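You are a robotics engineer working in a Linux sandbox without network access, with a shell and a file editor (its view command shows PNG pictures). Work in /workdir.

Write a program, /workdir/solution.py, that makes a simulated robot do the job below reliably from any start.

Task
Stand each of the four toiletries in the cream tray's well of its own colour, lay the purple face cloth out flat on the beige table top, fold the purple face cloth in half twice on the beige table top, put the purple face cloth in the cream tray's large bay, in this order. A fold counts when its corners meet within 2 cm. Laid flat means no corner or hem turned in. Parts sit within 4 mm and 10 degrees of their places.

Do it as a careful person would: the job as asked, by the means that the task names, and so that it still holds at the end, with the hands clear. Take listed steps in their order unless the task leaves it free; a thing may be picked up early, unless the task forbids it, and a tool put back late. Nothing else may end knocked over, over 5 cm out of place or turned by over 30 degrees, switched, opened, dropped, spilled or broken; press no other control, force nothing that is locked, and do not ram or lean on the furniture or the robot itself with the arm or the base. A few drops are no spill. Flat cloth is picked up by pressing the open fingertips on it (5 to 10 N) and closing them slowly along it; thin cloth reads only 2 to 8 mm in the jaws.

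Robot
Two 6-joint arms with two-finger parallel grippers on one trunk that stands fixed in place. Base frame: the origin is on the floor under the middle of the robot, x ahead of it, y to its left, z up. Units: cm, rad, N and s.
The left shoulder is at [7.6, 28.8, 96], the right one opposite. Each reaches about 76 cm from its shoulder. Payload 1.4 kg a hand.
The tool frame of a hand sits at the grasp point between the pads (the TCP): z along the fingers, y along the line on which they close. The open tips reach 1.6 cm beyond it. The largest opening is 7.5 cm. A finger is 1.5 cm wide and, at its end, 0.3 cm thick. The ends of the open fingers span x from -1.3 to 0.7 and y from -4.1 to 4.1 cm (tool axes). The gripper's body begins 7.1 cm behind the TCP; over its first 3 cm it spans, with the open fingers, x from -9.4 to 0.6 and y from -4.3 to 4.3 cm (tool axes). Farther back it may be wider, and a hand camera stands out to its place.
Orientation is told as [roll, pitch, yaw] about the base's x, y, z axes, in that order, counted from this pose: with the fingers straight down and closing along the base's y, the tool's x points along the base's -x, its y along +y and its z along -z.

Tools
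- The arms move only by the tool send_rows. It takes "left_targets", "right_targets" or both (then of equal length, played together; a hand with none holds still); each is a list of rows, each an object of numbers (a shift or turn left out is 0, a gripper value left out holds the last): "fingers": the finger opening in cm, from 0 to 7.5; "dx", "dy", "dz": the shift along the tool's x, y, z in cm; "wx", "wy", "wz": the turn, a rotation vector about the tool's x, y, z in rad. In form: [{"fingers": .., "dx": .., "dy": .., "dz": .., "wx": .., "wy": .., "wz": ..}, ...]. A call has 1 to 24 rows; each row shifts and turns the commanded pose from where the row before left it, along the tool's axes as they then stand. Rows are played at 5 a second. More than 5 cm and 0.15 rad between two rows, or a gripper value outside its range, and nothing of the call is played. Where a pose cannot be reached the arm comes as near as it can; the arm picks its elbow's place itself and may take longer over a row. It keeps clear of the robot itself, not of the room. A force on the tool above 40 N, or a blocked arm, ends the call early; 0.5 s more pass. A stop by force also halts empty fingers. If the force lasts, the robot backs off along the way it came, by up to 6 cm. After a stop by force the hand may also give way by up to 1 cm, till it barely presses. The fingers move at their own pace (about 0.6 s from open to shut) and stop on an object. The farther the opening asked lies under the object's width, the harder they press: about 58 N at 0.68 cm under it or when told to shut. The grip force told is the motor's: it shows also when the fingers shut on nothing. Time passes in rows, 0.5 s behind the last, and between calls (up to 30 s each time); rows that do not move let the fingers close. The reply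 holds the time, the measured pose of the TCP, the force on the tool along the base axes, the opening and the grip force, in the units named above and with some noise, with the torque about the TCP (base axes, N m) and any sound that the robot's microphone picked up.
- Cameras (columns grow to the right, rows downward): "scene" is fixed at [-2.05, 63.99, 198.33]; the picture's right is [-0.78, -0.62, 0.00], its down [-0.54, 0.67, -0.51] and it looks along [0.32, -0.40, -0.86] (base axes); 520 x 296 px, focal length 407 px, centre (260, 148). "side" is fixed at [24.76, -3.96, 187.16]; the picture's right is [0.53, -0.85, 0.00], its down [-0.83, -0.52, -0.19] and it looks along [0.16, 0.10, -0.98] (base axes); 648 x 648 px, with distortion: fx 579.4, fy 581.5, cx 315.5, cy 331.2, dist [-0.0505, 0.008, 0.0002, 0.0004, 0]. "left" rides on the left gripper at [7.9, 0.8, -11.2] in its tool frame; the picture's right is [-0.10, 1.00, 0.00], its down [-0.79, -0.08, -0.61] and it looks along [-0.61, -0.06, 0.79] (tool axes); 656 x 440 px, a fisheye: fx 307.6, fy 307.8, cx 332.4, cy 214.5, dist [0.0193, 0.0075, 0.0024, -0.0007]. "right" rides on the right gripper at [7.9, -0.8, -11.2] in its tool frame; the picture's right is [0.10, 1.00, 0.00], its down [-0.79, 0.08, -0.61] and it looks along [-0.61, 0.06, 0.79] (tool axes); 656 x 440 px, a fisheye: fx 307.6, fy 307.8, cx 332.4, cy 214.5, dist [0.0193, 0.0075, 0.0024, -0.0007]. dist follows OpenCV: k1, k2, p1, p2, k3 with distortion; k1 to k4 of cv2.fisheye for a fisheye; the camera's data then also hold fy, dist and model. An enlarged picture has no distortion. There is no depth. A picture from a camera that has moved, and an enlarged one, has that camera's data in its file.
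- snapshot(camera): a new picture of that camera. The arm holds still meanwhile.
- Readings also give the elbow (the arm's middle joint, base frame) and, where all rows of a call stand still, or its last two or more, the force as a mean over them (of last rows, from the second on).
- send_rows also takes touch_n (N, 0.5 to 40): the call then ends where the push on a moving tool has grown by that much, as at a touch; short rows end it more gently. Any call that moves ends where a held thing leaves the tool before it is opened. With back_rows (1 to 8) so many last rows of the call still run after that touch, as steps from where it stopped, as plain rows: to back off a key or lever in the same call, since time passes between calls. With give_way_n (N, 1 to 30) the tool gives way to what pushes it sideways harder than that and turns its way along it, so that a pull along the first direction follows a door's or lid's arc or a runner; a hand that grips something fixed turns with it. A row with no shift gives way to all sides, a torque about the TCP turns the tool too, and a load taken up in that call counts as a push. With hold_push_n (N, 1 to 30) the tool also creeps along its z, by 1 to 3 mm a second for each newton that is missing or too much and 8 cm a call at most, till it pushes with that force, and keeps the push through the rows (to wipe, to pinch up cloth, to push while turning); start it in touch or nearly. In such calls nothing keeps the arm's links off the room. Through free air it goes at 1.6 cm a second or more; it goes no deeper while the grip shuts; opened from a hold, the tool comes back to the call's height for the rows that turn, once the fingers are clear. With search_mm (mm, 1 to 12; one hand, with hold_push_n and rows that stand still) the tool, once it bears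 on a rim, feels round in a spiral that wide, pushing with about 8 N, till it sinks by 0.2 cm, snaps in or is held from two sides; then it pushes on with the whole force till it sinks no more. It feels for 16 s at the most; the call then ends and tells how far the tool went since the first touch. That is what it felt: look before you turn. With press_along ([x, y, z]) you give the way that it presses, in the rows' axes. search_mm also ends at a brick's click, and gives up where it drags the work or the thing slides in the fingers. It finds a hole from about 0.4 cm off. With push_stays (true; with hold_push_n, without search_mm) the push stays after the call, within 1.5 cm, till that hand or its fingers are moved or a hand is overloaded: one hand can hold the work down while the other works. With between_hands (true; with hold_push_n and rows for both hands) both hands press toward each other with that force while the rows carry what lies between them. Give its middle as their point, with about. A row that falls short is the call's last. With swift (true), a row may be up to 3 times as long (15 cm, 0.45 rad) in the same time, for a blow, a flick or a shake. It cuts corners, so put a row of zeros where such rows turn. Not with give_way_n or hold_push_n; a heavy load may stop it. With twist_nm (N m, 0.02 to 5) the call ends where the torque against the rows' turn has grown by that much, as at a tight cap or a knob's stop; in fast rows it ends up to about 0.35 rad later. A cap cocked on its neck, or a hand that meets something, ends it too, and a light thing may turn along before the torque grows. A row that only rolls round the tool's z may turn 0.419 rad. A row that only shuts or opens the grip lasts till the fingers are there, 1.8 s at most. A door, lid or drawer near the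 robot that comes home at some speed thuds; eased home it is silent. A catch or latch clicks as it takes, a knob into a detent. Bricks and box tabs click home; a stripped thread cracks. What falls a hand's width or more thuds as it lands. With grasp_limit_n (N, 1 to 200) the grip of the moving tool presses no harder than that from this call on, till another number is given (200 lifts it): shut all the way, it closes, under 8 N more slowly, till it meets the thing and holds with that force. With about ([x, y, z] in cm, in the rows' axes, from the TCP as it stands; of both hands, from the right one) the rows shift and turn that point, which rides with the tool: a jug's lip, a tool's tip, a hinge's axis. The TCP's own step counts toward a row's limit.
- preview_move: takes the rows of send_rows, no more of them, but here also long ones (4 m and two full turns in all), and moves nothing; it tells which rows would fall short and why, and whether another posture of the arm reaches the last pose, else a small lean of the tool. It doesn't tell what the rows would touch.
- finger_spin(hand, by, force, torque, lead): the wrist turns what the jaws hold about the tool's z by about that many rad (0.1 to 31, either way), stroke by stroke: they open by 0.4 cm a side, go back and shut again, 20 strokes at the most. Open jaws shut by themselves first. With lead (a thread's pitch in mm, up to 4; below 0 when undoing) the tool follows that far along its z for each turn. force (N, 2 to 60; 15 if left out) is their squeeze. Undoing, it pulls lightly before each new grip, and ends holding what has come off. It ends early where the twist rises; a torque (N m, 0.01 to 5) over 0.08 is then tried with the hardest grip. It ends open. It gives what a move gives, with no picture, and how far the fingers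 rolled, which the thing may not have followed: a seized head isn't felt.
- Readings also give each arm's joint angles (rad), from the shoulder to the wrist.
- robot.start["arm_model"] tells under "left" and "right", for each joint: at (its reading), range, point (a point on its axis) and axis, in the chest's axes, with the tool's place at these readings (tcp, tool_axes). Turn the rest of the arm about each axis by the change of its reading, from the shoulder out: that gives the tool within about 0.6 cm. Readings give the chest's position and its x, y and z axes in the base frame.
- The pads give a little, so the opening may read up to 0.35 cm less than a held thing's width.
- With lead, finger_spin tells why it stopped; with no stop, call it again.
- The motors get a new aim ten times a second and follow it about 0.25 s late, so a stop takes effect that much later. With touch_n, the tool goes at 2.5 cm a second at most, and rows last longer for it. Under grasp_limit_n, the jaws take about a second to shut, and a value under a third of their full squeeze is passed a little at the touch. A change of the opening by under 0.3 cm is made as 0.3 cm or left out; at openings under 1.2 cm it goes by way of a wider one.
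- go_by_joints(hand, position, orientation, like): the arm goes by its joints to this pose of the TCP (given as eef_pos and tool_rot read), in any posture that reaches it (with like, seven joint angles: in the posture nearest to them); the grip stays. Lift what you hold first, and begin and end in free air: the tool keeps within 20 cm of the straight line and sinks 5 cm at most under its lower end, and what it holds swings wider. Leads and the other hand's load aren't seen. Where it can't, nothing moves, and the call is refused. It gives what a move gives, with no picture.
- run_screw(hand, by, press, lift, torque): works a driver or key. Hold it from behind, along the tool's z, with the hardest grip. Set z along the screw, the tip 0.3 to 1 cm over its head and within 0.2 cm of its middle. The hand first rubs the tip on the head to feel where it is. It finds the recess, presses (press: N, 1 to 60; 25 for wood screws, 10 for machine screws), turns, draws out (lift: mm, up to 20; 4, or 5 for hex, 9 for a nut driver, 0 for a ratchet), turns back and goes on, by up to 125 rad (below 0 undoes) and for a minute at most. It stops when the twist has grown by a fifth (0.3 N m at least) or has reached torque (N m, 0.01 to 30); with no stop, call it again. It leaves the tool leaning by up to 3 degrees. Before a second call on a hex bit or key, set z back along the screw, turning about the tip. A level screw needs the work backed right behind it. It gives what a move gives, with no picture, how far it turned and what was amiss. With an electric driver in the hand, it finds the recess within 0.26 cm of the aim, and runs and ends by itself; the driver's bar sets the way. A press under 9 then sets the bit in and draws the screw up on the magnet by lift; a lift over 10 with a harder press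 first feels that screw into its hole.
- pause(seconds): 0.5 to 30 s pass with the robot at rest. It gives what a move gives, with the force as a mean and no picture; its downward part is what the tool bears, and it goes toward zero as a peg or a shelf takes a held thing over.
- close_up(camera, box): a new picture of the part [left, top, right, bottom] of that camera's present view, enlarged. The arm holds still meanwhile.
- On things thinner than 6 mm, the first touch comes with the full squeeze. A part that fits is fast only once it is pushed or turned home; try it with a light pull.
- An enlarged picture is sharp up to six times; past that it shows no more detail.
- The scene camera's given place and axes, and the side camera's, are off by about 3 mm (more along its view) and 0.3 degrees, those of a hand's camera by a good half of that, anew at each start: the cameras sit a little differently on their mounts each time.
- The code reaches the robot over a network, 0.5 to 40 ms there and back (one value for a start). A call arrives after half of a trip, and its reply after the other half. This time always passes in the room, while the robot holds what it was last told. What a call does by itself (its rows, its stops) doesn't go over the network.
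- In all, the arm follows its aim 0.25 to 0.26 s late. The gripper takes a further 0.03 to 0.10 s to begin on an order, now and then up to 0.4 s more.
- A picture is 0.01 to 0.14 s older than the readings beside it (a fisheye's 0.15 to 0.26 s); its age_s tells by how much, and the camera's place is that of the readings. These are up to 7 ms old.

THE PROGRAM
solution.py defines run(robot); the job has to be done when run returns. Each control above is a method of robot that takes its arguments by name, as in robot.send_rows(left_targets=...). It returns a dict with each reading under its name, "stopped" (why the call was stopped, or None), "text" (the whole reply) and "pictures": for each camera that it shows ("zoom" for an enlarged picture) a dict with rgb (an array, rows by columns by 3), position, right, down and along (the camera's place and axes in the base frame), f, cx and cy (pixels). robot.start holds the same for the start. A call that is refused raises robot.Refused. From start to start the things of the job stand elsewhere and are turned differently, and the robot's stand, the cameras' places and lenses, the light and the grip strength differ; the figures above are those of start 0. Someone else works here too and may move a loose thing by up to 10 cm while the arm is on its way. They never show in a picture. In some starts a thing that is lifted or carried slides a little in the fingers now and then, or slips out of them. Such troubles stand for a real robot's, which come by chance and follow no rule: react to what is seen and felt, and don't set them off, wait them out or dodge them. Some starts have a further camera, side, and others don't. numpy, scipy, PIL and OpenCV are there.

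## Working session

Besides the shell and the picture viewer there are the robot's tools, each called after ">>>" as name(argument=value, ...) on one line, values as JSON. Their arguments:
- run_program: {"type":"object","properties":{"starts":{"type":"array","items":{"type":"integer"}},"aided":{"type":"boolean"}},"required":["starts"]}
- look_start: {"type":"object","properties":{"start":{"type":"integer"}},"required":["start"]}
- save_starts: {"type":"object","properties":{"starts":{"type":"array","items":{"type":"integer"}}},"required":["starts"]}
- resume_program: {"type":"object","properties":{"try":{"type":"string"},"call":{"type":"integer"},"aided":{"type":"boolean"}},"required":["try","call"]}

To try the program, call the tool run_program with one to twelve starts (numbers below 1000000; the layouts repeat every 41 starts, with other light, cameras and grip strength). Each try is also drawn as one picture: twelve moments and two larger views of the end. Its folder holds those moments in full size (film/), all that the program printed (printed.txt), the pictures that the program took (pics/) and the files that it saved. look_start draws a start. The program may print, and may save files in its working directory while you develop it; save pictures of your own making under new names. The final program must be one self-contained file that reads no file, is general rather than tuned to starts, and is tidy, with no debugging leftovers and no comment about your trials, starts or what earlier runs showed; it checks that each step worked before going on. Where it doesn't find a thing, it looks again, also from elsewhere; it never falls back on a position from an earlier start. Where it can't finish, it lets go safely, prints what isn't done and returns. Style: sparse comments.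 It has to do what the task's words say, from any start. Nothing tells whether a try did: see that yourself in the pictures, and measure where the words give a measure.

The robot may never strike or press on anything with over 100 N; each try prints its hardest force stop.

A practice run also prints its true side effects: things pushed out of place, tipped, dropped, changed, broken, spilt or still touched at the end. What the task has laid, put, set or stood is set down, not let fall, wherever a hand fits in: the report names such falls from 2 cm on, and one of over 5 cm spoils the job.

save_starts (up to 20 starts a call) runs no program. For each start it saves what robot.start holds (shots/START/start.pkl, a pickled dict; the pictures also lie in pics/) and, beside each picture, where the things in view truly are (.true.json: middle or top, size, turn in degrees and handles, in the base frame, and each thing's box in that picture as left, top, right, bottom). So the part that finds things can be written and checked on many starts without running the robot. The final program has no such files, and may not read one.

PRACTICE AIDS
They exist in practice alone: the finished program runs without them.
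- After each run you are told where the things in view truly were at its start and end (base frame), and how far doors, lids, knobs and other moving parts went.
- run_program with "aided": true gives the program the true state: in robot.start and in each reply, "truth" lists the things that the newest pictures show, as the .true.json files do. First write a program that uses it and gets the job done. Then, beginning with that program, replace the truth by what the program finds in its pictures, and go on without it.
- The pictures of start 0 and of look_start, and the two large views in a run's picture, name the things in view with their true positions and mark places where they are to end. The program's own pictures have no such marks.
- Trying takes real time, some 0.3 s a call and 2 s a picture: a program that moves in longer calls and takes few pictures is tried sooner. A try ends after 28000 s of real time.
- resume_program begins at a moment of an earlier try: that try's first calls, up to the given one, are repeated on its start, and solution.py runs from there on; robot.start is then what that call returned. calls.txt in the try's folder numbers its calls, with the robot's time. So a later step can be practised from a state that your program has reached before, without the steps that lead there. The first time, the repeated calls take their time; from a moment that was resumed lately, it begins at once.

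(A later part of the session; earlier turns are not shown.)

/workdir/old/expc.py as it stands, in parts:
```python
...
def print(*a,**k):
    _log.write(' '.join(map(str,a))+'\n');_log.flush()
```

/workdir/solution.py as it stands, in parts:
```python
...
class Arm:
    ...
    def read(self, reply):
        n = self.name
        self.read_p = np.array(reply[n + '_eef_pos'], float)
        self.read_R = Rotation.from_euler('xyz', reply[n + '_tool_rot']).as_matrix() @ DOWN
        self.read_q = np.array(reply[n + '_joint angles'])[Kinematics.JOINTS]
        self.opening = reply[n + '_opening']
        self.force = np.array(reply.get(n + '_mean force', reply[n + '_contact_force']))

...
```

```bash
cd /workdir; for r in 047 048 049 050; do d=$(ls -d runs/${r}_* | head -1); echo $d; grep -v " look\|OUTLINE\|close" $d/log.txt | cut -c1-200 | sed -n 3,22p; done
```

```text
runs/047_start76
103.5   send 7 [('l', 3, [31.19, 17.87, 78.59], 3.46, [0.0, 1.0, 0.0]), ('r', 3, [30.91, -7.62, 78.67], 3.49, [-4.0, -2.0, 2.0])] 
105.3   send 8 [('l', 6, [31.27, 17.62, 75.81], 3.46, [-1.0, 1.0, 17.0]), ('r', 6, [30.84, -7.67, 75.8], 3.49, [2.0, 2.0, 14.0])] 
106.4   send 9 [('l', 2, [31.27, 17.26, 75.81], 0.34, [-0.0, 1.0, 18.0]), ('r', 2, [30.9, -7.14, 75.8], 0.38, [1.0, 1.0, 13.0])] 
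106.4  PINCH [('l', 0.34, [-0.0, -0.5, 74.2], [-0.0, 1.0, 18.0], 0, 0), ('r', 0.38, [0.0, 0.6, 74.2], [1.0, 1.0, 13.0], 0, 0)]
106.4  HELD [('l', [1.83, 11.5], 0.34), ('r', [2.09, -11.56], 0.38)]
110.6   send 10 [('l', 18, [28.58, 16.82, 105.53], 0.32, [2.0, -0.0, 1.0]), ('r', 18, [29.1, -7.1, 105.59], 0.34, [1.0, 0.0, 0.0])] 
110.6 FILM 4 {'centre': [31.3, 4.4, 92.5], 'top_z': 105.0, 'own_corners': [[35.0, 18.0, 78.8], [34.4, -10.8, 80.1], [27.9, -8.0, 103.9], [28.0, 17.5, 102.5]], 'lies_open': 0.22}
115.5   send 13 [('l', 21, [36.59, 16.28, 81.87], 0.32, [2.0, -0.0, -1.0]), ('r', 21, [36.85, -6.66, 81.66], 0.23, [4.0, 2.0, -1.0])] 
115.5  UNDER 15 6 [([2.1, -1.5], np.float64(0.91)), ([4.8, -1.4], np.float64(0.76))] ('err', [[0.0, -0.0], [0.1, -0.0]], [[34.6, 18.3, 74.3], [37.2, -11.1, 74.7]])
118.1   send 16 [('l', 7, [38.92, 15.24, 81.88], 0.32, [2.0, -0.0, 0.0]), ('r', 7, [41.26, -7.81, 81.68], 0.22, [-0.0, -1.0, -1.0])] 
118.1  UNDER 18 8 [([0.0, 0.1], np.float64(0.96)), ([0.0, 0.1], np.float64(0.88))] ('err', [[0.0, 0.1], [0.1, 0.1]], [[34.6, 18.3, 74.3], [37.2, -11.1, 74.6]])
120.0   send 19 [('l', 4, [35.31, 13.89, 80.26], 0.32, [2.0, -0.0, 0.0]), ('r', 4, [39.6, -8.76, 80.12], 0.22, [2.0, 1.0, -0.0])] 
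121.4   send 20 [('l', 4, [35.33, 13.83, 77.14], 0.32, [-0.0, 0.0, 1.0]), ('r', 4, [39.69, -8.74, 77.24], 0.22, [0.0, -1.0, 2.0])] 
121.4  PLACED [('l', [-0.1, -0.2, 75.5], 0.32), ('r', [0.1, -0.1, 75.6], 0.22)] ([[-0.8, -3.4, 74.5, 74.3], [0.2, 0.7, 76.8, 74.3]], [[34.6, 18.3], [37.2, -11.1]])
122.5   send 21 [('l', 2, [35.31, 13.82, 77.09], 3.53, [1.0, -0.0, 0.0]), ('r', 2, [39.65, -8.8, 77.18], 3.49, [0.0, -0.0, 1.0])] 
123.7   send 22 [('l', 3, [35.02, 13.8, 83.67], 3.53, [2.0, -0.0, -1.0]), ('r', 3, [39.57, -9.0, 83.59], 3.51, [-1.0, 0.0, -1.0])] 
123.7 F1 22 8 [[-2.7, -1.7, 74.3, 74.3], [-3.4, 1.4, 74.3, 74.4]] hems 25.6 28.7 idx [3 2 0 1]
125.2   send 23 [('l', 4, [36.88, 18.17, 82.99], 7.51, [0.0, -1.0, 1.0]), ('r', 4, [39.24, -11.01, 82.77], 7.51, [1.0, 1.0, -1.0])] 
127.9   send 26 [('l', 7, [32.11, 18.51, 100.68], 7.51, [0.0, 0.0, -1.0]), ('r', 7, [32.15, -10.98, 100.98], 7.51, [1.0, -0.0, 0.0])] 
132.3   send 29 [('r', 13, [16.3, -46.28, 99.14], 7.51, [3.0, -4.0, 2.0])] 
runs/048_start76
103.5   send 7 [('l', 3, [31.24, 17.79, 78.62], 3.46, [-1.0, 0.0, 0.0]), ('r', 3, [31.15, -7.63, 78.61], 3.49, [-3.0, -2.0, 1.0])] 
105.2   send 8 [('l', 6, [31.37, 17.7, 75.84], 3.46, [-0.0, 1.0, 17.0]), ('r', 6, [30.85, -7.61, 75.81], 3.49, [1.0, 0.0, 13.0])] 
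111.0   send 9 [('l', 2, [31.38, 17.27, 75.81], 0.58, [-1.0, 1.0, 17.0]), ('r', 2, [30.85, -7.1, 75.77], 0.65, [0.0, -0.0, 12.0])] 
111.0  PINCH [('l', 0.58, [0.1, -0.5, 74.2], [-1.0, 1.0, 17.0], 0, 0), ('r', 0.65, [-0.1, 0.6, 74.2], [0.0, -0.0, 12.0], 0, 0)]
111.0  HELD [('l', [1.8, 11.81], 0.58), ('r', [2.18, -11.98], 0.65)]
114.6   send 10 [('l', 15, [28.28, 17.04, 105.79], 0.49, [1.0, 1.0, 0.0]), ('r', 15, [28.69, -7.38, 105.64], 0.31, [-0.0, -0.0, -1.0])] 
114.6 stretch 10 -0.15 {<<run_path>.Arm object at 0x7f1a8328a900>: array([ 1.8 , 11.81]), <<run_path>.Arm object at 0x7f1a832fae90>: array([  2.18, -11.98])}
115.5   send 11 [('l', 2, [28.25, 17.54, 105.75], 0.49, [-3.0, -1.0, -3.0]), ('r', 2, [28.64, -7.8, 105.6], 0.31, [0.0, 2.0, 1.0])] 
115.5 stretch 11 0.13 {<<run_path>.Arm object at 0x7f1a8328a900>: array([ 1.8 , 12.41]), <<run_path>.Arm object at 0x7f1a832fae90>: array([  2.18, -12.58])}
116.5   send 12 [('l', 2, [28.24, 17.77, 105.82], 0.49, [1.0, -2.0, 2.0]), ('r', 2, [28.7, -7.96, 105.78], 0.31, [-0.0, 2.0, -1.0])] 
116.5 stretch 12 0.99 {<<run_path>.Arm object at 0x7f1a8328a900>: array([ 1.8 , 13.01]), <<run_path>.Arm object at 0x7f1a832fae90>: array([  2.18, -13.18])}
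117.4   send 13 [('l', 2, [28.21, 18.02, 105.92], 0.49, [0.0, -3.0, 1.0]), ('r', 2, [28.74, -8.05, 105.88], 0.31, [1.0, 4.0, 2.0])] 
117.4 stretch 13 1.9 {<<run_path>.Arm object at 0x7f1a8328a900>: array([ 1.8 , 13.61]), <<run_path>.Arm object at 0x7f1a832fae90>: array([  2.18, -13.78])}
121.6   send 14 [('l', 18, [38.13, 17.49, 83.32], 0.49, [5.0, -2.0, -1.0]), ('r', 18, [38.48, -7.36, 83.26], 0.31, [2.0, 2.0, -0.0])] 
121.6  UNDER 16 6 [([2.2, -1.9], np.float64(0.85)), ([3.4, -2.0], np.float64(0.91))] ('err', [[-3.5, 0.4], [-2.7, -0.7]], [[38.2, 17.4, 74.3], [38.6, -11.1, 74.3]])
124.0   send 17 [('l', 6, [35.35, 14.23, 80.16], 0.49, [0.0, -1.0, 0.0]), ('r', 6, [38.62, -10.19, 80.08], 0.31, [-0.0, 2.0, -0.0])] 
125.1   send 18 [('l', 3, [35.35, 14.12, 77.47], 0.49, [1.0, -1.0, 1.0]), ('r', 3, [38.6, -10.15, 77.24], 0.31, [0.0, 0.0, 2.0])] 
125.1  PLACED [('l', [0.3, -0.6, 75.9], 0.49), ('r', [0.1, 0.7, 75.6], 0.31)] ([[-4.2, -2.1, 75.9, 74.3], [-1.3, -0.1, 75.2, 74.2]], [[38.2, 17.4], [38.6, -11.1]])
127.1   send 21 [('l', 2, [35.1, 14.3, 77.29], 3.47, [0.0, -1.0, 1.0]), ('r', 2, [38.61, -10.43, 77.26], 3.49, [-1.0, -0.0, 1.0])] 
128.5   send 22 [('l', 4, [34.89, 14.35, 83.86], 3.47, [-0.0, 0.0, -1.0]), ('r', 4, [38.52, -10.51, 83.73], 3.49, [1.0, 1.0, -3.0])] 
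runs/049_start76
103.7   send 7 [('l', 3, [30.89, 18.41, 78.65], 3.46, [-1.0, 0.0, 0.0]), ('r', 3, [30.59, -8.35, 78.63], 3.49, [1.0, -0.0, 1.0])] 
105.5   send 8 [('l', 6, [30.9, 18.4, 75.81], 3.46, [-1.0, 0.0, 18.0]), ('r', 6, [30.4, -8.41, 75.84], 3.49, [1.0, 2.0, 14.0])] 
106.6   send 9 [('l', 2, [30.95, 18.29, 75.82], 0.0, [-1.0, 0.0, 18.0]), ('r', 2, [30.49, -8.11, 75.8], 0.34, [1.0, 1.0, 13.0])] 
106.6  PINCH [('l', 0.0, [0.1, -0.2, 74.2], [-1.0, 0.0, 18.0], -44, 0), ('r', 0.34, [0.1, 0.3, 74.2], [1.0, 1.0, 13.0], 45, 0)]
108.0   send 10 [('l', 2, [31.37, 18.69, 75.85], 3.47, [1.0, 1.0, 18.0])] 
109.3   send 11 [('l', 4, [31.25, 18.86, 82.04], 3.49, [1.0, 0.0, -1.0])] 
111.7   send 12 [('l', 9, [31.2, 18.4, 82.69], 7.51, [3.0, -1.0, -1.0])] 
113.1   send 14 [('l', 3, [30.64, 17.99, 78.83], 3.49, [-0.0, 1.0, 1.0])] 
114.9   send 15 [('l', 6, [30.57, 18.03, 75.74], 3.49, [-4.0, 0.0, 20.0])] 
120.6   send 16 [('l', 2, [30.94, 18.11, 75.75], 0.68, [-4.0, 0.0, 20.0])] 
120.6  PINCH [('l', 0.68, [0.4, 0.1, 74.1], [-4.0, 0.0, 20.0], -97, 0)]
120.6  HELD [('l', [1.73, 12.01], 0.68), ('r', [1.58, -12.27], 0.34)]
125.2   send 17 [('l', 20, [27.99, 17.31, 105.65], 0.38, [1.0, 0.0, 1.0]), ('r', 20, [28.23, -7.97, 105.6], 0.34, [2.0, 2.0, 2.0])] 
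125.2 stretch 17 -0.01 {<<run_path>.Arm object at 0x7f215affa900>: array([ 1.73, 12.01]), <<run_path>.Arm object at 0x7f215a966e90>: array([  1.58, -12.27])}
126.1   send 18 [('l', 2, [27.86, 17.73, 105.6], 0.38, [0.0, -2.0, 1.0]), ('r', 2, [28.1, -8.46, 105.58], 0.34, [0.0, 1.0, 1.0])] 
126.1 stretch 18 0.27 {<<run_path>.Arm object at 0x7f215affa900>: array([ 1.73, 12.61]), <<run_path>.Arm object at 0x7f215a966e90>: array([  1.58, -12.87])}
127.1   send 19 [('l', 2, [27.91, 18.24, 105.63], 0.38, [2.0, -2.0, 2.0]), ('r', 2, [28.14, -8.84, 105.68], 0.34, [1.0, 2.0, 1.0])] 
127.1 stretch 19 0.58 {<<run_path>.Arm object at 0x7f215affa900>: array([ 1.73, 13.21]), <<run_path>.Arm object at 0x7f215a966e90>: array([  1.58, -13.47])}
128.0   send 20 [('l', 2, [27.99, 18.48, 105.64], 0.38, [1.0, -3.0, 1.0]), ('r', 2, [28.32, -8.96, 105.7], 0.34, [1.0, 3.0, -0.0])] 
128.0 stretch 20 1.45 {<<run_path>.Arm object at 0x7f215affa900>: array([ 1.73, 13.81]), <<run_path>.Arm object at 0x7f215a966e90>: array([  1.58, -14.07])}
runs/050_start76
104.7   send 7 [('l', 3, [31.26, 18.28, 78.53], 3.46, [-1.0, 0.0, 1.0]), ('r', 3, [30.95, -7.93, 78.65], 3.49, [0.0, -0.0, 0.0])] 
106.5   send 8 [('l', 6, [31.31, 18.17, 75.83], 3.46, [-3.0, 0.0, 19.0]), ('r', 6, [30.82, -7.92, 75.92], 3.49, [0.0, 2.0, 14.0])] 
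112.2   send 9 [('l', 2, [31.54, 18.26, 75.83], 0.77, [-2.0, -1.0, 19.0]), ('r', 2, [31.1, -7.88, 75.85], 0.38, [-1.0, -1.0, 13.0])] 
112.2  PINCH [('l', 0.77, [0.3, 0.1, 74.2], [-2.0, -1.0, 19.0], -83, 0), ('r', 0.38, [0.3, 0.1, 74.2], [-1.0, -1.0, 13.0], 83, 0)]
112.2  HELD [('l', [1.59, 12.71], 0.77), ('r', [1.85, -12.86], 0.38)]
115.8   send 10 [('l', 15, [27.99, 18.21, 105.74], 0.29, [2.0, -1.0, 0.0]), ('r', 15, [28.43, -8.42, 105.61], 0.36, [1.0, 1.0, 0.0])] 
115.8 stretch 10 0.06 {<<run_path>.Arm object at 0x7fc955686900>: array([ 1.59, 12.71]), <<run_path>.Arm object at 0x7fc9556f2e90>: array([  1.85, -12.86])}
116.8   send 11 [('l', 2, [27.89, 18.55, 105.75], 0.29, [0.0, -2.0, 1.0]), ('r', 2, [28.29, -8.8, 105.57], 0.36, [1.0, 1.0, 0.0])] 
116.8 stretch 11 0.54 {<<run_path>.Arm object at 0x7fc955686900>: array([ 1.59, 13.31]), <<run_path>.Arm object at 0x7fc9556f2e90>: array([  1.85, -13.46])}
117.7   send 12 [('l', 2, [27.97, 18.71, 105.69], 0.29, [0.0, -3.0, 0.0]), ('r', 2, [28.43, -8.91, 105.66], 0.36, [0.0, 4.0, 1.0])] 
117.7 stretch 12 1.52 {<<run_path>.Arm object at 0x7fc955686900>: array([ 1.59, 13.91]), <<run_path>.Arm object at 0x7fc9556f2e90>: array([  1.85, -14.06])}
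121.9   send 13 [('l', 18, [38.29, 18.27, 83.42], 0.29, [4.0, -2.0, -1.0]), ('r', 18, [38.64, -8.33, 83.19], 0.36, [5.0, 4.0, -1.0])] 
121.9  UNDER 15 6 [([-1.9, 0.1], np.float64(0.94)), ([-1.9, 0.1], np.float64(0.79))] ('err', [[-0.0, -0.1], [-0.0, 0.2]], [[30.6, 19.9, 74.4], [30.6, -9.8, 74.8]])
124.7   send 16 [('l', 8, [31.29, 17.01, 80.28], 0.29, [-1.0, 1.0, 2.0]), ('r', 8, [33.55, -9.12, 79.92], 0.36, [0.0, 1.0, -0.0])] 
125.8   send 17 [('l', 3, [31.29, 17.08, 77.34], 0.29, [0.0, -0.0, 1.0]), ('r', 3, [33.56, -9.09, 77.25], 0.36, [-0.0, 0.0, 2.0])] 
125.8  PLACED [('l', [0.5, -0.5, 75.8], 0.29), ('r', [0.3, 0.6, 75.7], 0.36)] ([[-0.8, -1.7, 74.5, 74.3], [2.4, -1.0, 75.5, 74.9]], [[31.0, 20.1], [31.0, -9.7]])
127.6   send 20 [('l', 2, [30.99, 17.23, 77.3], 3.47, [1.0, -0.0, 0.0]), ('r', 2, [33.35, -9.35, 77.1], 3.46, [0.0, 1.0, 1.0])] 
128.7   send 21 [('l', 3, [30.8, 17.31, 84.02], 3.47, [0.0, 0.0, -2.0]), ('r', 3, [33.25, -9.53, 83.64], 3.46, [-1.0, -1.0, -1.0])] 
128.7 F1 21 8 [[-2.8, -1.5, 74.5, 74.3], [0.7, -0.9, 75.1, 74.6]] hems 29.3 29.7 idx [3 2 0 1]
132.8   send 22 [('l', 16, [32.5, 19.76, 82.88], 7.49, [-2.0, 0.0, 0.0]), ('r', 16, [32.63, -9.43, 82.89], 7.45, [-2.0, -1.0, 0.0])] 
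```

```bash
cd /workdir; cat src/e_arm.py src/f_bot.py
```

```text
def hand_shape(opening):
    """Balls (x, y, z, radius) that cover the hand, in tool axes."""
    balls = [(x, side * (opening / 2 + 0.08 * back), 1.6 - back, 0.3) for back in (0.3, 1.6, 3.1, 4.6, 6.1, 7.6)
             for x in np.linspace(0.4, -0.9 - 0.5 * back, 2 + int(back / 2.5)) for side in (-1, 1)]
    balls += [(x, y, -8.1, 1.0) for x in np.linspace(-8.4, -0.4, 5) for y in np.linspace(-3.6, 3.6, 5)]
    balls += [(x, y, -11.5, 2.2) for x in (-7.4, -4.4, -1.4) for y in (-4, 0, 4)]
    return np.array(balls + [(-4.1, 0, -15, 4.5), (-4.1, 0, -21, 5), (3.5, 0, -13, 2), (7.9, 0, -11.2, 2.8)])


class Arm:
    """One arm's readings, and where its hand truly is once the joint offsets are allowed for."""
    GIVE = np.array([0, 0.24, 0.17, 0.45, 1.2, 0]) / 1000

    def __init__(self, name, start, world):
        self.name, self.world = name, world
        self.kin = Kinematics(start['arm_model'][name], np.array(start['chest position']))
        self.slack, self.tint, self.held, self.aim = np.zeros(6), None, None, None
        # The offsets tilt the hand but leave its grasp point true at a pose in the middle of the reach.
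        self.middle = self.kin.inverse(lifted(self.kin.base + [33, 0], 90), DOWN)[0]
        p, _, points, axes = self.kin.forward(self.middle)
        self.zeroing, self.middle_sag = np.cross(axes, p - points).T, self.sag(self.middle)
        self.read(start)

    def read(self, reply):
        n = self.name
        self.read_p = np.array(reply[n + '_eef_pos'], float)
        self.read_R = Rotation.from_euler('xyz', reply[n + '_tool_rot']).as_matrix() @ DOWN
        self.read_q = np.array(reply[n + '_joint angles'])[Kinematics.JOINTS]
        self.opening = reply[n + '_opening']
        self.force = np.array(reply.get(n + '_mean force', reply[n + '_contact_force']))

    def sag(self, q):
        """How far the hand's weight bends each joint."""
        p, R, points, axes = self.kin.forward(q)
        return self.GIVE * (np.cross(UP, p + R @ [-2, 0, -13] - points) * axes).sum(1)

    def error(self, q, offsets, slack):
        """The shift and turn from the pose that is read at these joint angles to the true one."""
        true = q + offsets + slack + self.sag(q) - self.middle_sag
        p, R, _, _ = self.kin.forward(np.array([q, true, self.middle, self.middle + offsets]))
        return p[1] - p[0] - (p[3] - p[2]), R[1] @ R[0].T

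    def corrected(self, offsets, slack):
        shift, rotation = self.error(self.read_q, offsets, slack)
        return self.read_p + shift, rotation @ self.read_R

    @property
    def pose(self):
        return self.corrected(self.world.offsets(self.name), self.slack)

    @property
    def tip(self):
        p, R = self.pose
        return p + R @ TIP

    def joints(self):
        return self.kin.refine(*self.pose, self.read_q, 3)[0]

    def heading(self, p):
        return bearing(np.asarray(p)[..., :2] - self.kin.base)

    def as_read(self, p, R):
        """What the readings will be when the hand truly has this pose."""
        offsets = self.world.offsets(self.name)
        q, margin = self.kin.inverse(p, R)
        shift, rotation = self.error(q - offsets if margin > -0.5 else self.read_q, offsets, self.slack)
        return p - shift, rotation.T @ R

    def load(self):
        colour, foot, axis = self.held
        p, R = self.pose
        return colour, p + R @ foot, R @ axis

    def hold(self, colour, foot, axis):
        p, R = self.pose
        self.held = colour, R.T @ (foot - p), R.T @ axis

    def holds(self):
        """Whether the fingers still have the toiletry, if only by its cap."""
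        return self.opening > 2 * TOILETRIES[self.held[0]][0] * CAP_SHARE - 0.5

    def balls(self, q, opening):
        p, R, joints, _ = self.kin.forward(q)
        shape = hand_shape(opening)
        forearm = joints[..., 3:4, :] + (joints[..., 2:3, :] - joints[..., 3:4, :]) * np.linspace(0, 1, 5)[:, None]
        centres = np.concatenate([p[..., None, :] + shape[:, :3] @ flipped(R), forearm], -2)
        return centres, np.r_[shape[:, 3], [4.5] * 5]

    def solve(self, p, R, elbow):
        """Joint angles for these poses, and which of them are within easy reach."""
        q, margin = self.kin.inverse(p, R)
        read = q - self.world.offsets(self.name)
        free = np.minimum(read - self.kin.range[:, 0], self.kin.range[:, 1] - read).min(-1)
        return q, (np.minimum(margin, free) > 0.04) & (q[..., 2] > elbow)

    def gaps(self, q, opening, ignore=(), flying=False):
        """The clearance of hand and forearm. When `flying`, the fingertips and the load must keep off the table too."""
        centres, radii = self.balls(q, opening)
        gaps = self.world.clearance(centres, ignore) - radii
        gaps = np.where((radii > 0.5) | flying, np.minimum(gaps, centres[..., 2] - radii - TABLE_Z), gaps).min(-1)
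        stand = np.maximum(centres[..., 0] - PLATE[0], centres[..., 2] - PLATE[2]) - radii
        gaps = np.where(stand.min(-1) > 1.2, gaps, np.minimum(gaps, -1))
        if flying and self.held:
            p, R = self.kin.forward(q)[:2]
            hull = p[..., None, :] + cylinder(*self.held, 0) @ flipped(R)
            gaps = np.minimum(gaps, np.minimum(self.world.clearance(hull, ignore), hull[..., 2] - TABLE_Z - 1).min(-1))
        return gaps

    def room(self, p, R, opening, ignore=(), elbow=0.8, flying=False):
        """The clearance at these poses; far below zero where they are out of easy reach."""
        q, good = self.solve(p, R, elbow)
        room = np.full(good.shape, -99.0)
        if good.any():
            room[good] = self.gaps(q[good], opening, ignore, flying)
        return room

    def column(self, q, levels):
        """Joint angles that raise the hand from `q` to each level, drawn in and leaned out only as the reach demands."""
        p, R = self.kin.forward(q)[:2]
        pull, lean = (a.ravel() for a in np.meshgrid([0, 0.7, 1.5, 2.5, 4, 6, 8, 11, 14, 18], rad([0, 6, 14, 25])))
        out = lifted(toward(self.heading(p)), 0)
        raised, good = self.solve(lifted(p - pull[:, None] * out, 0) + levels[:, None, None] * UP,
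                                  turn(lean[:, None] * np.cross(out, UP)) @ R, 0.7)
        best = np.where(good, pull + 25 * lean, np.inf).argmin(1)
        column = [q]
        for k, level in enumerate(levels):
            column.append(raised[k, best[k]] if level > p[2] + 0.3 and good[k].any() else column[-1])
        return np.array(column[1:])

    def route(self, p, R, opening, step):
        """Poses that lead to the goal as low as there is room for; None if every way is blocked."""
        goal, margin = self.kin.inverse(p, R)
        if margin < -0.05:
            return None
        levels = min(self.pose[0][2], p[2]) + np.array([0, 1.2, 2.5, 4, 5.5, 7.5, 9.5, 12, 14.5, 17, 20, 23])
        ends = [self.column(q, np.minimum(levels, 103)) for q in (self.joints(), goal)]
        tucked = [np.tile(self.kin.inverse(lifted(self.kin.base + 15 * toward(a), 99), tool(a))[0], (len(levels), 1))
                  for a in (self.heading(self.pose[0]), self.heading(p))]
        for stops in (ends, ends[:1] + tucked + ends[1:]):
            grid = np.concatenate([np.linspace(a, b, 2 + int(np.abs(b - a).max() / 0.035))[:-1] for a, b in zip(stops, stops[1:])] + [ends[1][None]])
            places, axes = self.kin.forward(grid)[:2]
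            way = cheapest_way(places, self.gaps(grid, opening, flying=True), 0.04 if self.held else 0.004)
            if way:
                return thinned([(places[node], axes[node]) for node in way[:-1]] + [(p, R)], step)
        return None


def cheapest_way(places, gaps, dread):
    """Nodes (stage, level) through a grid of hand places, from the foot of its first column to the foot of its last."""
    risk = np.maximum(2.6 - gaps, 0) ** 2 + dread * (places[..., 2] - TABLE_Z) + 1e6 * (gaps < 0.25)
    climb = [0.25 * (places[i, :, 2] - places[i, 0, 2]) + np.cumsum(np.maximum(min(gaps[i, 0], 0.5) - 0.3 - gaps[i], 0)) * fear
             for i, fear in ((0, 100), (-1, 1e6))]
    total, came = climb[0] + np.minimum(risk[0], 30), []
    levels = np.arange(len(total))
    for stage in risk[1:]:
        options = total + np.where(np.abs(levels[:, None] - levels) > 1, np.inf, 0.15 * np.abs(levels[:, None] - levels))
        came.append(options.argmin(1))
        total = options.min(1) + stage
    total += climb[1]
    if total.min() > 1e5:
        return None
    way = [total.argmin()]
    for before in came[::-1]:
        way.insert(0, before[way[0]])
    return [(0, k) for k in range(way[0])] + list(enumerate(way)) + [(len(came), k) for k in range(way[-1] - 1, -1, -1)]


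def rows_between(a, b, step):
    return max(norm(b[0] - a[0]) / step, norm(rotvec(a[1].T @ b[1])) / 0.14)


def thinned(poses, step):
    """Leaves out the poses that one straight row passes anyway."""
    kept = poses[:1]
    for pose, following in zip(poses[1:], poses[2:]):
        stray = norm(np.cross(pose[0] - kept[-1][0], unit(following[0] - kept[-1][0])))
        if rows_between(kept[-1], following, step) > 0.97 or stray > 0.4:
            kept.append(pose)
    return kept[1:] + poses[-1:]


class Trouble(Exception):
    """A step did not work; the caller looks again and has another try."""


class Hopeless(Exception):
    """Further tries would not help."""


class Bot:
    """Moves the hands to true poses and takes corrected pictures."""

    def __init__(self, robot):
        pictures = robot.start['pictures']
        self.room_views = [FixedView(pictures[name]) for name in ('scene', 'side') if name in pictures]
        self.robot, self.world = robot, World(find_table(self.room_views))
        self.left, self.right = self.arms = [Arm(n, robot.start, self.world) for n in ('left', 'right')]
        self.stopped, self.forced = None, False

    def other(self, arm):
        return self.right if arm is self.left else self.left

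    def send(self, rows, **options):
        try:
            reply = self.robot.send_rows(**{arm.name + '_targets': r for arm, r in rows.items()}, **options)
        except self.robot.Refused as refusal:
            raise Trouble(f'refused: {refusal}')
        for arm in self.arms:
            arm.read(reply)
        self.stopped = reply['stopped'] or next((str(v) for k, v in reply.items() if 'out of reach' in k), None)
        self.forced = bool(reply['stopped']) and 'held thing' not in self.stopped
        trace('send', self, rows, reply)
        return self.stopped is None

    def play(self, paths, step=4.0, fingers=None, rest=0, press=False, **options):
        """Runs the hands together through lists of poses. With `press` the next move starts from this one's aim."""
        aims = {arm: [arm.aim or (arm.read_p, arm.read_R)] + [arm.as_read(*pose) for pose in path] for arm, path in paths.items()}
        rows = {arm: [] for arm in aims}
        for i in range(max(map(len, aims.values())) - 1):
            legs = {arm: (a[min(i, len(a) - 1)], a[min(i + 1, len(a) - 1)]) for arm, a in aims.items()}
            need = max(rows_between(a, b, step) for a, b in legs.values())
            for arm, (a, b) in legs.items():
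                p, R = blend(a, b, np.linspace(0, 1, math.ceil(need) + 1)) if need > 0.003 else ([], [])
                for k in range(len(p) - 1):
                    values = np.r_[R[k].T @ (p[k + 1] - p[k]), rotvec(R[k].T @ R[k + 1])]
                    rows[arm].append(dict(zip(('dx', 'dy', 'dz', 'wx', 'wy', 'wz'), values.tolist())))
        for arm, r in rows.items():
            r += [{} for _ in range(max(rest, not r))]
            if fingers is not None:
                r[0]['fingers'] = float(fingers)
            arm.aim = None
        for i in range(0, len(r), 24):
            if not self.send({arm: r[i:i + 24] for arm, r in rows.items()}, **options):
                return False
        for arm in aims:
            arm.aim = aims[arm][-1] if press else None
        return True

    def move(self, arm, p, R=None, **options):
        return self.play({arm: [(np.asarray(p, float), arm.pose[1] if R is None else R)]}, **options)

    def rise(self, heights, **options):
        """Raises hands to these heights, {arm: z}."""
        paths = {}
        for arm, z in heights.items():
            levels = np.linspace(arm.pose[0][2], z, 2 + int(max(z - arm.pose[0][2], 0) / 2.4))[1:]
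            paths[arm] = list(zip(*arm.kin.forward(arm.column(arm.joints(), levels))[:2]))
        return self.play(paths, **options)

    def grip(self, arms, opening, rest=1):
        self.send({arm: [{'fingers': float(opening)}] + [{} for _ in range(rest)] for arm in arms})

    def go(self, goals, fingers=None, rest=1):
        """Takes hands to poses in free air along planned ways; one after the other if they hinder each other."""
        def astray(arm):
            return norm(arm.pose[0] - goals[arm][0]) > 2.0 or norm(rotvec(arm.pose[1].T @ goals[arm][1])) > 0.15

        cramped = fingers is not None and any(arm.gaps(arm.joints(), fingers) < 1 and fingers > arm.opening + 0.3 for arm in goals)
        for attempt, arms in enumerate([list(goals)] + [[arm] for arm in goals] * 2):
            if attempt and not astray(arms[0]):
                continue
            step = 3.0 if any(arm.held for arm in arms) else 4.6
            paths = {arm: arm.route(*goals[arm], max(arm.opening, 0 if cramped else fingers or 0), step) for arm in arms}
            for arm, path in paths.items():
                arm.slack = np.zeros(6)
                if path is None:
                    raise Trouble(f'no free way for the {arm.name} hand')
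            self.play(paths, step, None if cramped else fingers, rest)
            if self.forced or any(arm.held and not arm.holds() for arm in arms):
                raise Trouble(f'stopped on the way: {self.stopped}')
        if any(astray(arm) for arm in goals):
            raise Trouble(f'a hand falls short: {self.stopped}')
        if cramped:
            self.grip(goals, fingers, 2)

    def settle(self, arm, p, R, within=0.1):
        """Repeats a short move till the soft joints have got there."""
        for _ in range(4):
            self.move(arm, p, R, step=2.5, rest=1)
            if norm(arm.pose[0] - p) < within or self.stopped:
                break

    def park(self, *arms):
        goals = {}
        for arm in arms:
            heading = 1.0 * np.sign(arm.kin.base[1])
            p = lifted(arm.kin.base + 19 * toward(heading), 99.0)
            if norm(arm.pose[0] - p) > 3:
                goals[arm] = p, tool(heading)
        if goals:
            self.go(goals, rest=0)

    def make_way(self, arm, *places):
        other = self.other(arm)
        if any(np.sign(other.kin.base[1]) * (other.pose[0][1] - p[1]) < 32 for p in places):
            self.park(other)

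    def look(self, arm):
        view = View(self.robot.snapshot(camera=arm.name)['pictures'][arm.name], arm.tint)
        arm.tint = view.tint
        other = self.other(arm)
        view.hidden |= view.behind(*other.balls(other.joints(), other.opening))
        self.world.digest(arm, view)
        trace('look', self, arm, view)
        return view

    def enlarge(self, arm, point, half):
        """A sharp picture of what lies within `half` cm of a point."""
        view = self.look(arm)
        uv, size = view.project(point), half * view.focal[0] / norm(point - view.origin)
        box = np.clip([uv - size, uv + size], 0, view.raw.shape[1::-1]).astype(int).ravel().tolist()
        picture = self.robot.close_up(camera=arm.name, box=box)['pictures']['zoom']
        close = FixedView({**picture, 'position': view.origin, **dict(zip(('right', 'down', 'along'), view.axes.T))})
        close.tint = view.tint
        return close

    def lookout(self, arm, target, turned=0.0, ahead=14.0, height=98.0):
        """A free pose whose camera has `target` in plain view, about `ahead` cm in front of it."""
        heading = arm.heading(target)
        yaw, lean, away, z = (a.ravel() for a in np.meshgrid(heading + turned + rad([0, -20, 20, -45, 45, -70, 70]), rad([0, 15, 30]),
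                                                             [ahead, ahead + 6, ahead + 13, ahead + 21], [height, height - 4]))
        R = tool(yaw, lean)
        p = lifted(target[:2] - toward(yaw) * (away + 20 * lean)[:, None], z) - (R @ CAMERA) * [1, 1, 0]
        cost = np.abs(yaw - heading - turned) + lean + (away - ahead) / 10 + (height - z) / 10
        cost[arm.room(p, R, 7.5, flying=True) < 2] = np.inf
        if not np.isfinite(cost.min()):
            raise Trouble(f'no place to look from for the {arm.name} hand')
        return p[cost.argmin()], R[cost.argmin()]

    def watch(self, targets, turned=0.0, ahead=14.0):
        """Views of places on the table, {arm: xy}."""
        goals = {arm: self.lookout(arm, np.asarray(xy, float), turned, ahead) for arm, xy in targets.items()}
        if len(goals) == 2 and norm(goals[self.left][0] - goals[self.right][0]) < 30:
            return [view for arm in goals for view in self.watch({arm: targets[arm]}, turned, ahead)]
        if len(goals) == 1:
            self.make_way(*goals.keys(), *(g[0] for g in goals.values()))
        self.go(goals, None if any(arm.held for arm in goals) else 7.5, rest=2)
        return [self.look(arm) for arm in goals]

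    def scan(self, first=(), turned=0.0):
        """Views of the places `first`, then of all the table, one after another."""
        right_edge = self.world.pose('table')[1] - TABLE_SIZE[1] / 2
        columns = right_edge + np.array([14, 36, 58, 80, 100])
        for x, y in [xy[:2] for xy in first] + [(38, y) for y in columns] + [(60, y) for y in columns[::-1]]:
            try:
                yield from self.watch({self.left if y > 3 else self.right: [x, y]}, turned)
            except Trouble:
                continue
```

```bash
cd /workdir; cat runs/051_start76/calls.txt | tail -12 | cut -c1-300; cat runs/047_start76/calls.txt | sed -n 62,68p | cut -c1-300
```

```text
55 96.6 s snapshot
56 97.0 s snapshot
57 98.6 s send_rows
58 98.6 s snapshot
59 99.0 s snapshot
60 103.1 s send_rows
61 103.2 s snapshot
62 103.5 s snapshot
63 105.0 s send_rows
64 106.8 s send_rows
65 112.5 s send_rows
66 113.6 s send_rows
62 102.0 s snapshot
63 103.5 s send_rows
64 105.3 s send_rows
65 106.4 s send_rows
66 110.6 s send_rows
67 110.6 s snapshot
68 110.7 s close_up
```

```bash
cd /workdir; cat > dev/pinchstat.py <<'E'
import glob,re,sys
import numpy as np
rows=[]
for f in sorted(glob.glob('runs/0[3-5]*/log.txt')):
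    L=open(f).read().split('\n')
    for i,l in enumerate(L):
        if ' PINCH' in l:
            s=[x for x in L[:i] if '  send' in x][-2:]
            if len(s)<2: continue
            dt=float(s[1].split()[0])-float(s[0].split()[0])
            try: a=eval(l.split('PINCH')[1])
            except Exception: continue
            nxt=[x for x in L[i+1:] if '  send' in x][:1]
            after=eval(nxt[0][nxt[0].index('[('):nxt[0].index(')]')+2]) if nxt else []
            rows.append((f[5:17],round(dt,1),[(m[0],m[1],m[3][2],m[4] if len(m)>4 else None) for m in a],[m[3] for m in after]))
print(len(rows))
import collections
print(collections.Counter(r[1] for r in rows))
for r in rows:
    if r[1]>2.2: print(r)
E
python3 dev/pinchstat.py | head -60; diff <(grep -A12 "def close_on" runs/047_start76/solution.py) <(grep -A12 "def close_on" runs/048_start76/solution.py)
```

```text
245
Counter({5.7: 89, 5.8: 52, 1.1: 34, 2.1: 18, 1.7: 16, 1.2: 8, 1.9: 8, 1.8: 7, 1.6: 4, 1.3: 3, 2.0: 2, 1.5: 1, 2.4: 1, 1.4: 1, 2.2: 1})
('042_start51/', 5.8, [('r', 0.63, 18.0, 29)], [0.0])
('042_start51/', 5.8, [('l', 0.43, 9.0, -30), ('r', 0.74, 12.0, 19)], [0.41, 0.38])
('042_start51/', 5.7, [('l', 0.25, 8.0, -22), ('r', 0.58, 8.0, 23)], [0.23, 0.34])
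('042_start53/', 5.8, [('l', 0.69, 10.0, -23), ('r', 0.49, 6.0, 26)], [0.59, 0.46])
('042_start53/', 5.8, [('l', 0.49, 8.0, 2), ('r', 0.23, 4.0, 35)], [0.46, 0.23])
('042_start53/', 5.8, [('l', 0.36, 7.0, -45), ('r', 0.4, 4.0, 45)], [0.36, 0.23])
('042_start53/', 5.7, [('l', 0.4, 21.0, -27)], [0.3])
('042_start53/', 5.7, [('l', 0.76, 11.0, -46)], [0.73])
('042_start53/', 5.7, [('r', 0.59, 5.0, -242)], [0.59])
('042_start53/', 5.7, [('l', 0.0, 9.0, -29), ('r', 0.76, 13.0, 45)], [7.49])
('042_start53/', 5.7, [('l', 0.76, 9.0, -54)], [0.46])
('042_start53/', 5.7, [('l', 0.66, 23.0, -14)], [0.3])
('042_start57/', 5.8, [('l', 0.63, 9.0, -32), ('r', 0.36, 4.0, 23)], [0.39, 0.35])
('042_start69/', 5.7, [('r', 0.0, 8.0, 9)], [7.48])
('042_start69/', 5.7, [('l', 0.46, 8.0, -49), ('r', 0.35, 6.0, 8)], [0.46, 0.35])
('042_start69/', 5.7, [('r', 0.68, 6.0, 39)], [0.35])
('043_start10/', 5.7, [('l', 0.19, 3.0, -48), ('r', 0.72, 8.0, -14)], [0.19, 0.35])
('043_start10/', 2.4, [('l', 0.35, 8.0, -88), ('r', 0.35, 9.0, -268)], [0.35, 0.35])
('043_start10/', 5.7, [('l', 0.0, 7.0, -31), ('r', 0.58, 7.0, 31)], [3.46, 3.42])
('043_start10/', 5.7, [('l', 0.0, 6.0, -31), ('r', 0.56, 6.0, 31)], [3.44, 3.42])
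('043_start10/', 5.7, [('l', 0.0, 6.0, -31), ('r', 0.54, 7.0, 31)], [3.46])
('043_start10/', 5.7, [('l', 0.0, 6.0, -31)], [3.42, 3.49])
('043_start10/', 5.7, [('l', 0.22, 7.0, -34), ('r', 0.62, 7.0, 31)], [3.47])
('043_start10/', 5.8, [('l', 0.38, 12.0, -34), ('r', 0.45, 15.0, 29)], [0.35, 0.42])
('043_start10/', 5.7, [('l', 0.8, 8.0, -24), ('r', 0.38, 9.0, 23)], [0.56, 0.38])
('043_start10/', 5.8, [('l', 0.5, 10.0, -24), ('r', 0.38, 9.0, 24)], [0.21, 0.38])
('043_start10/', 5.7, [('l', 0.67, 9.0, -91), ('r', 0.38, 10.0, 89)], [0.37, 0.38])
('043_start11/', 5.8, [('r', 0.65, 9.0, 19)], [0.22])
('043_start11/', 5.7, [('l', 0.43, 8.0, -46), ('r', 0.53, 5.0, 16)], [0.43, 0.5])
('043_start11/', 5.8, [('l', 0.37, 11.0, -88), ('r', 0.47, 9.0, -268)], [0.37, 0.43])
('043_start11/', 5.7, [('r', 0.03, 7.0, 35)], [3.5])
('043_start11/', 5.7, [('l', 0.65, 7.0, -28), ('r', 0.12, 7.0, 37)], [3.5])
('043_start11/', 5.8, [('l', 1.08, 17.0, -56), ('r', 0.53, 14.0, 21)], [0.9, 0.47])
('043_start11/', 5.7, [('r', 0.56, 7.0, 40)], [0.34, 0.53])
('043_start13/', 5.7, [('r', 0.46, 7.0, 5)], [0.45])
('043_start13/', 5.7, [('l', 0.57, 7.0, -88), ('r', 0.36, 9.0, -268)], [0.36, 0.36])
('043_start13/', 5.7, [('l', 0.0, 7.0, -39), ('r', 0.55, 6.0, 23)], [3.46, 3.42])
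('043_start13/', 5.8, [('l', 0.0, 6.0, -39)], [3.44])
('043_start13/', 5.7, [('l', 0.08, 6.0, -39), ('r', 0.62, 7.0, 25)], [3.47])
('043_start13/', 5.7, [('l', 0.2, 5.0, -25), ('r', 0.28, 7.0, 29)], [0.18, 0.22])
('043_start13/', 5.7, [('l', 0.34, 8.0, -87), ('r', 0.57, 10.0, -267)], [0.32, 0.52])
('043_start13/', 5.7, [('r', 0.0, 6.0, 22)], [3.42, 3.44])
('043_start13/', 5.7, [('r', 0.43, 7.0, 18)], [0.38, 0.41])
('043_start35/', 5.7, [('r', 0.62, 10.0, -8)], [0.22])
('043_start35/', 5.7, [('l', 0.33, 11.0, -23), ('r', 0.55, 11.0, 36)], [0.33, 0.29])
('043_start35/', 5.8, [('l', 0.44, 9.0, -89), ('r', 0.44, 7.0, -269)], [0.44, 0.44])
('043_start35/', 5.7, [('l', 0.0, 7.0, -25), ('r', 0.57, 7.0, 39)], [3.48])
('043_start35/', 5.7, [('l', 0.0, 6.0, -18), ('r', 0.57, 7.0, 43)], [3.48, 3.5])
('043_start35/', 5.8, [('l', 0.0, 5.0, -18), ('r', 0.42, 6.0, 43)], [3.48])
('043_start35/', 5.7, [('l', 0.44, 6.0, -17), ('r', 0.33, 6.0, 43)], [0.44, 0.31])
('043_start35/', 5.7, [('l', 0.44, 11.0, -92), ('r', 0.64, 9.0, 88)], [0.4, 0.55])
('043_start35/', 5.8, [('l', 0.0, 7.0, -24), ('r', 0.64, 7.0, 38)], [3.43, 3.48])
('043_start35/', 5.7, [('l', 0.0, 7.0, -24), ('r', 0.57, 7.0, 38)], [3.43, 3.52])
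('043_start35/', 5.7, [('l', 0.0, 6.0, -24), ('r', 0.64, 7.0, 38)], [3.43])
('043_start35/', 5.7, [('l', 0.37, 7.0, -12), ('r', 0.35, 6.0, 24)], [0.37, 0.35])
('043_start35/', 5.8, [('l', 0.35, 9.0, -91), ('r', 0.57, 8.0, 89)], [0.35, 0.35])
('043_start36/', 5.8, [('r', 0.53, 7.0, 7)], [0.29])
('043_start36/', 5.7, [('l', 0.55, 8.0, -47), ('r', 0.36, 6.0, 8)], [0.5, 0.36])Exception ignored on flushing sys.stdout:
BrokenPipeError: [Errno 32] Broken pipe
```

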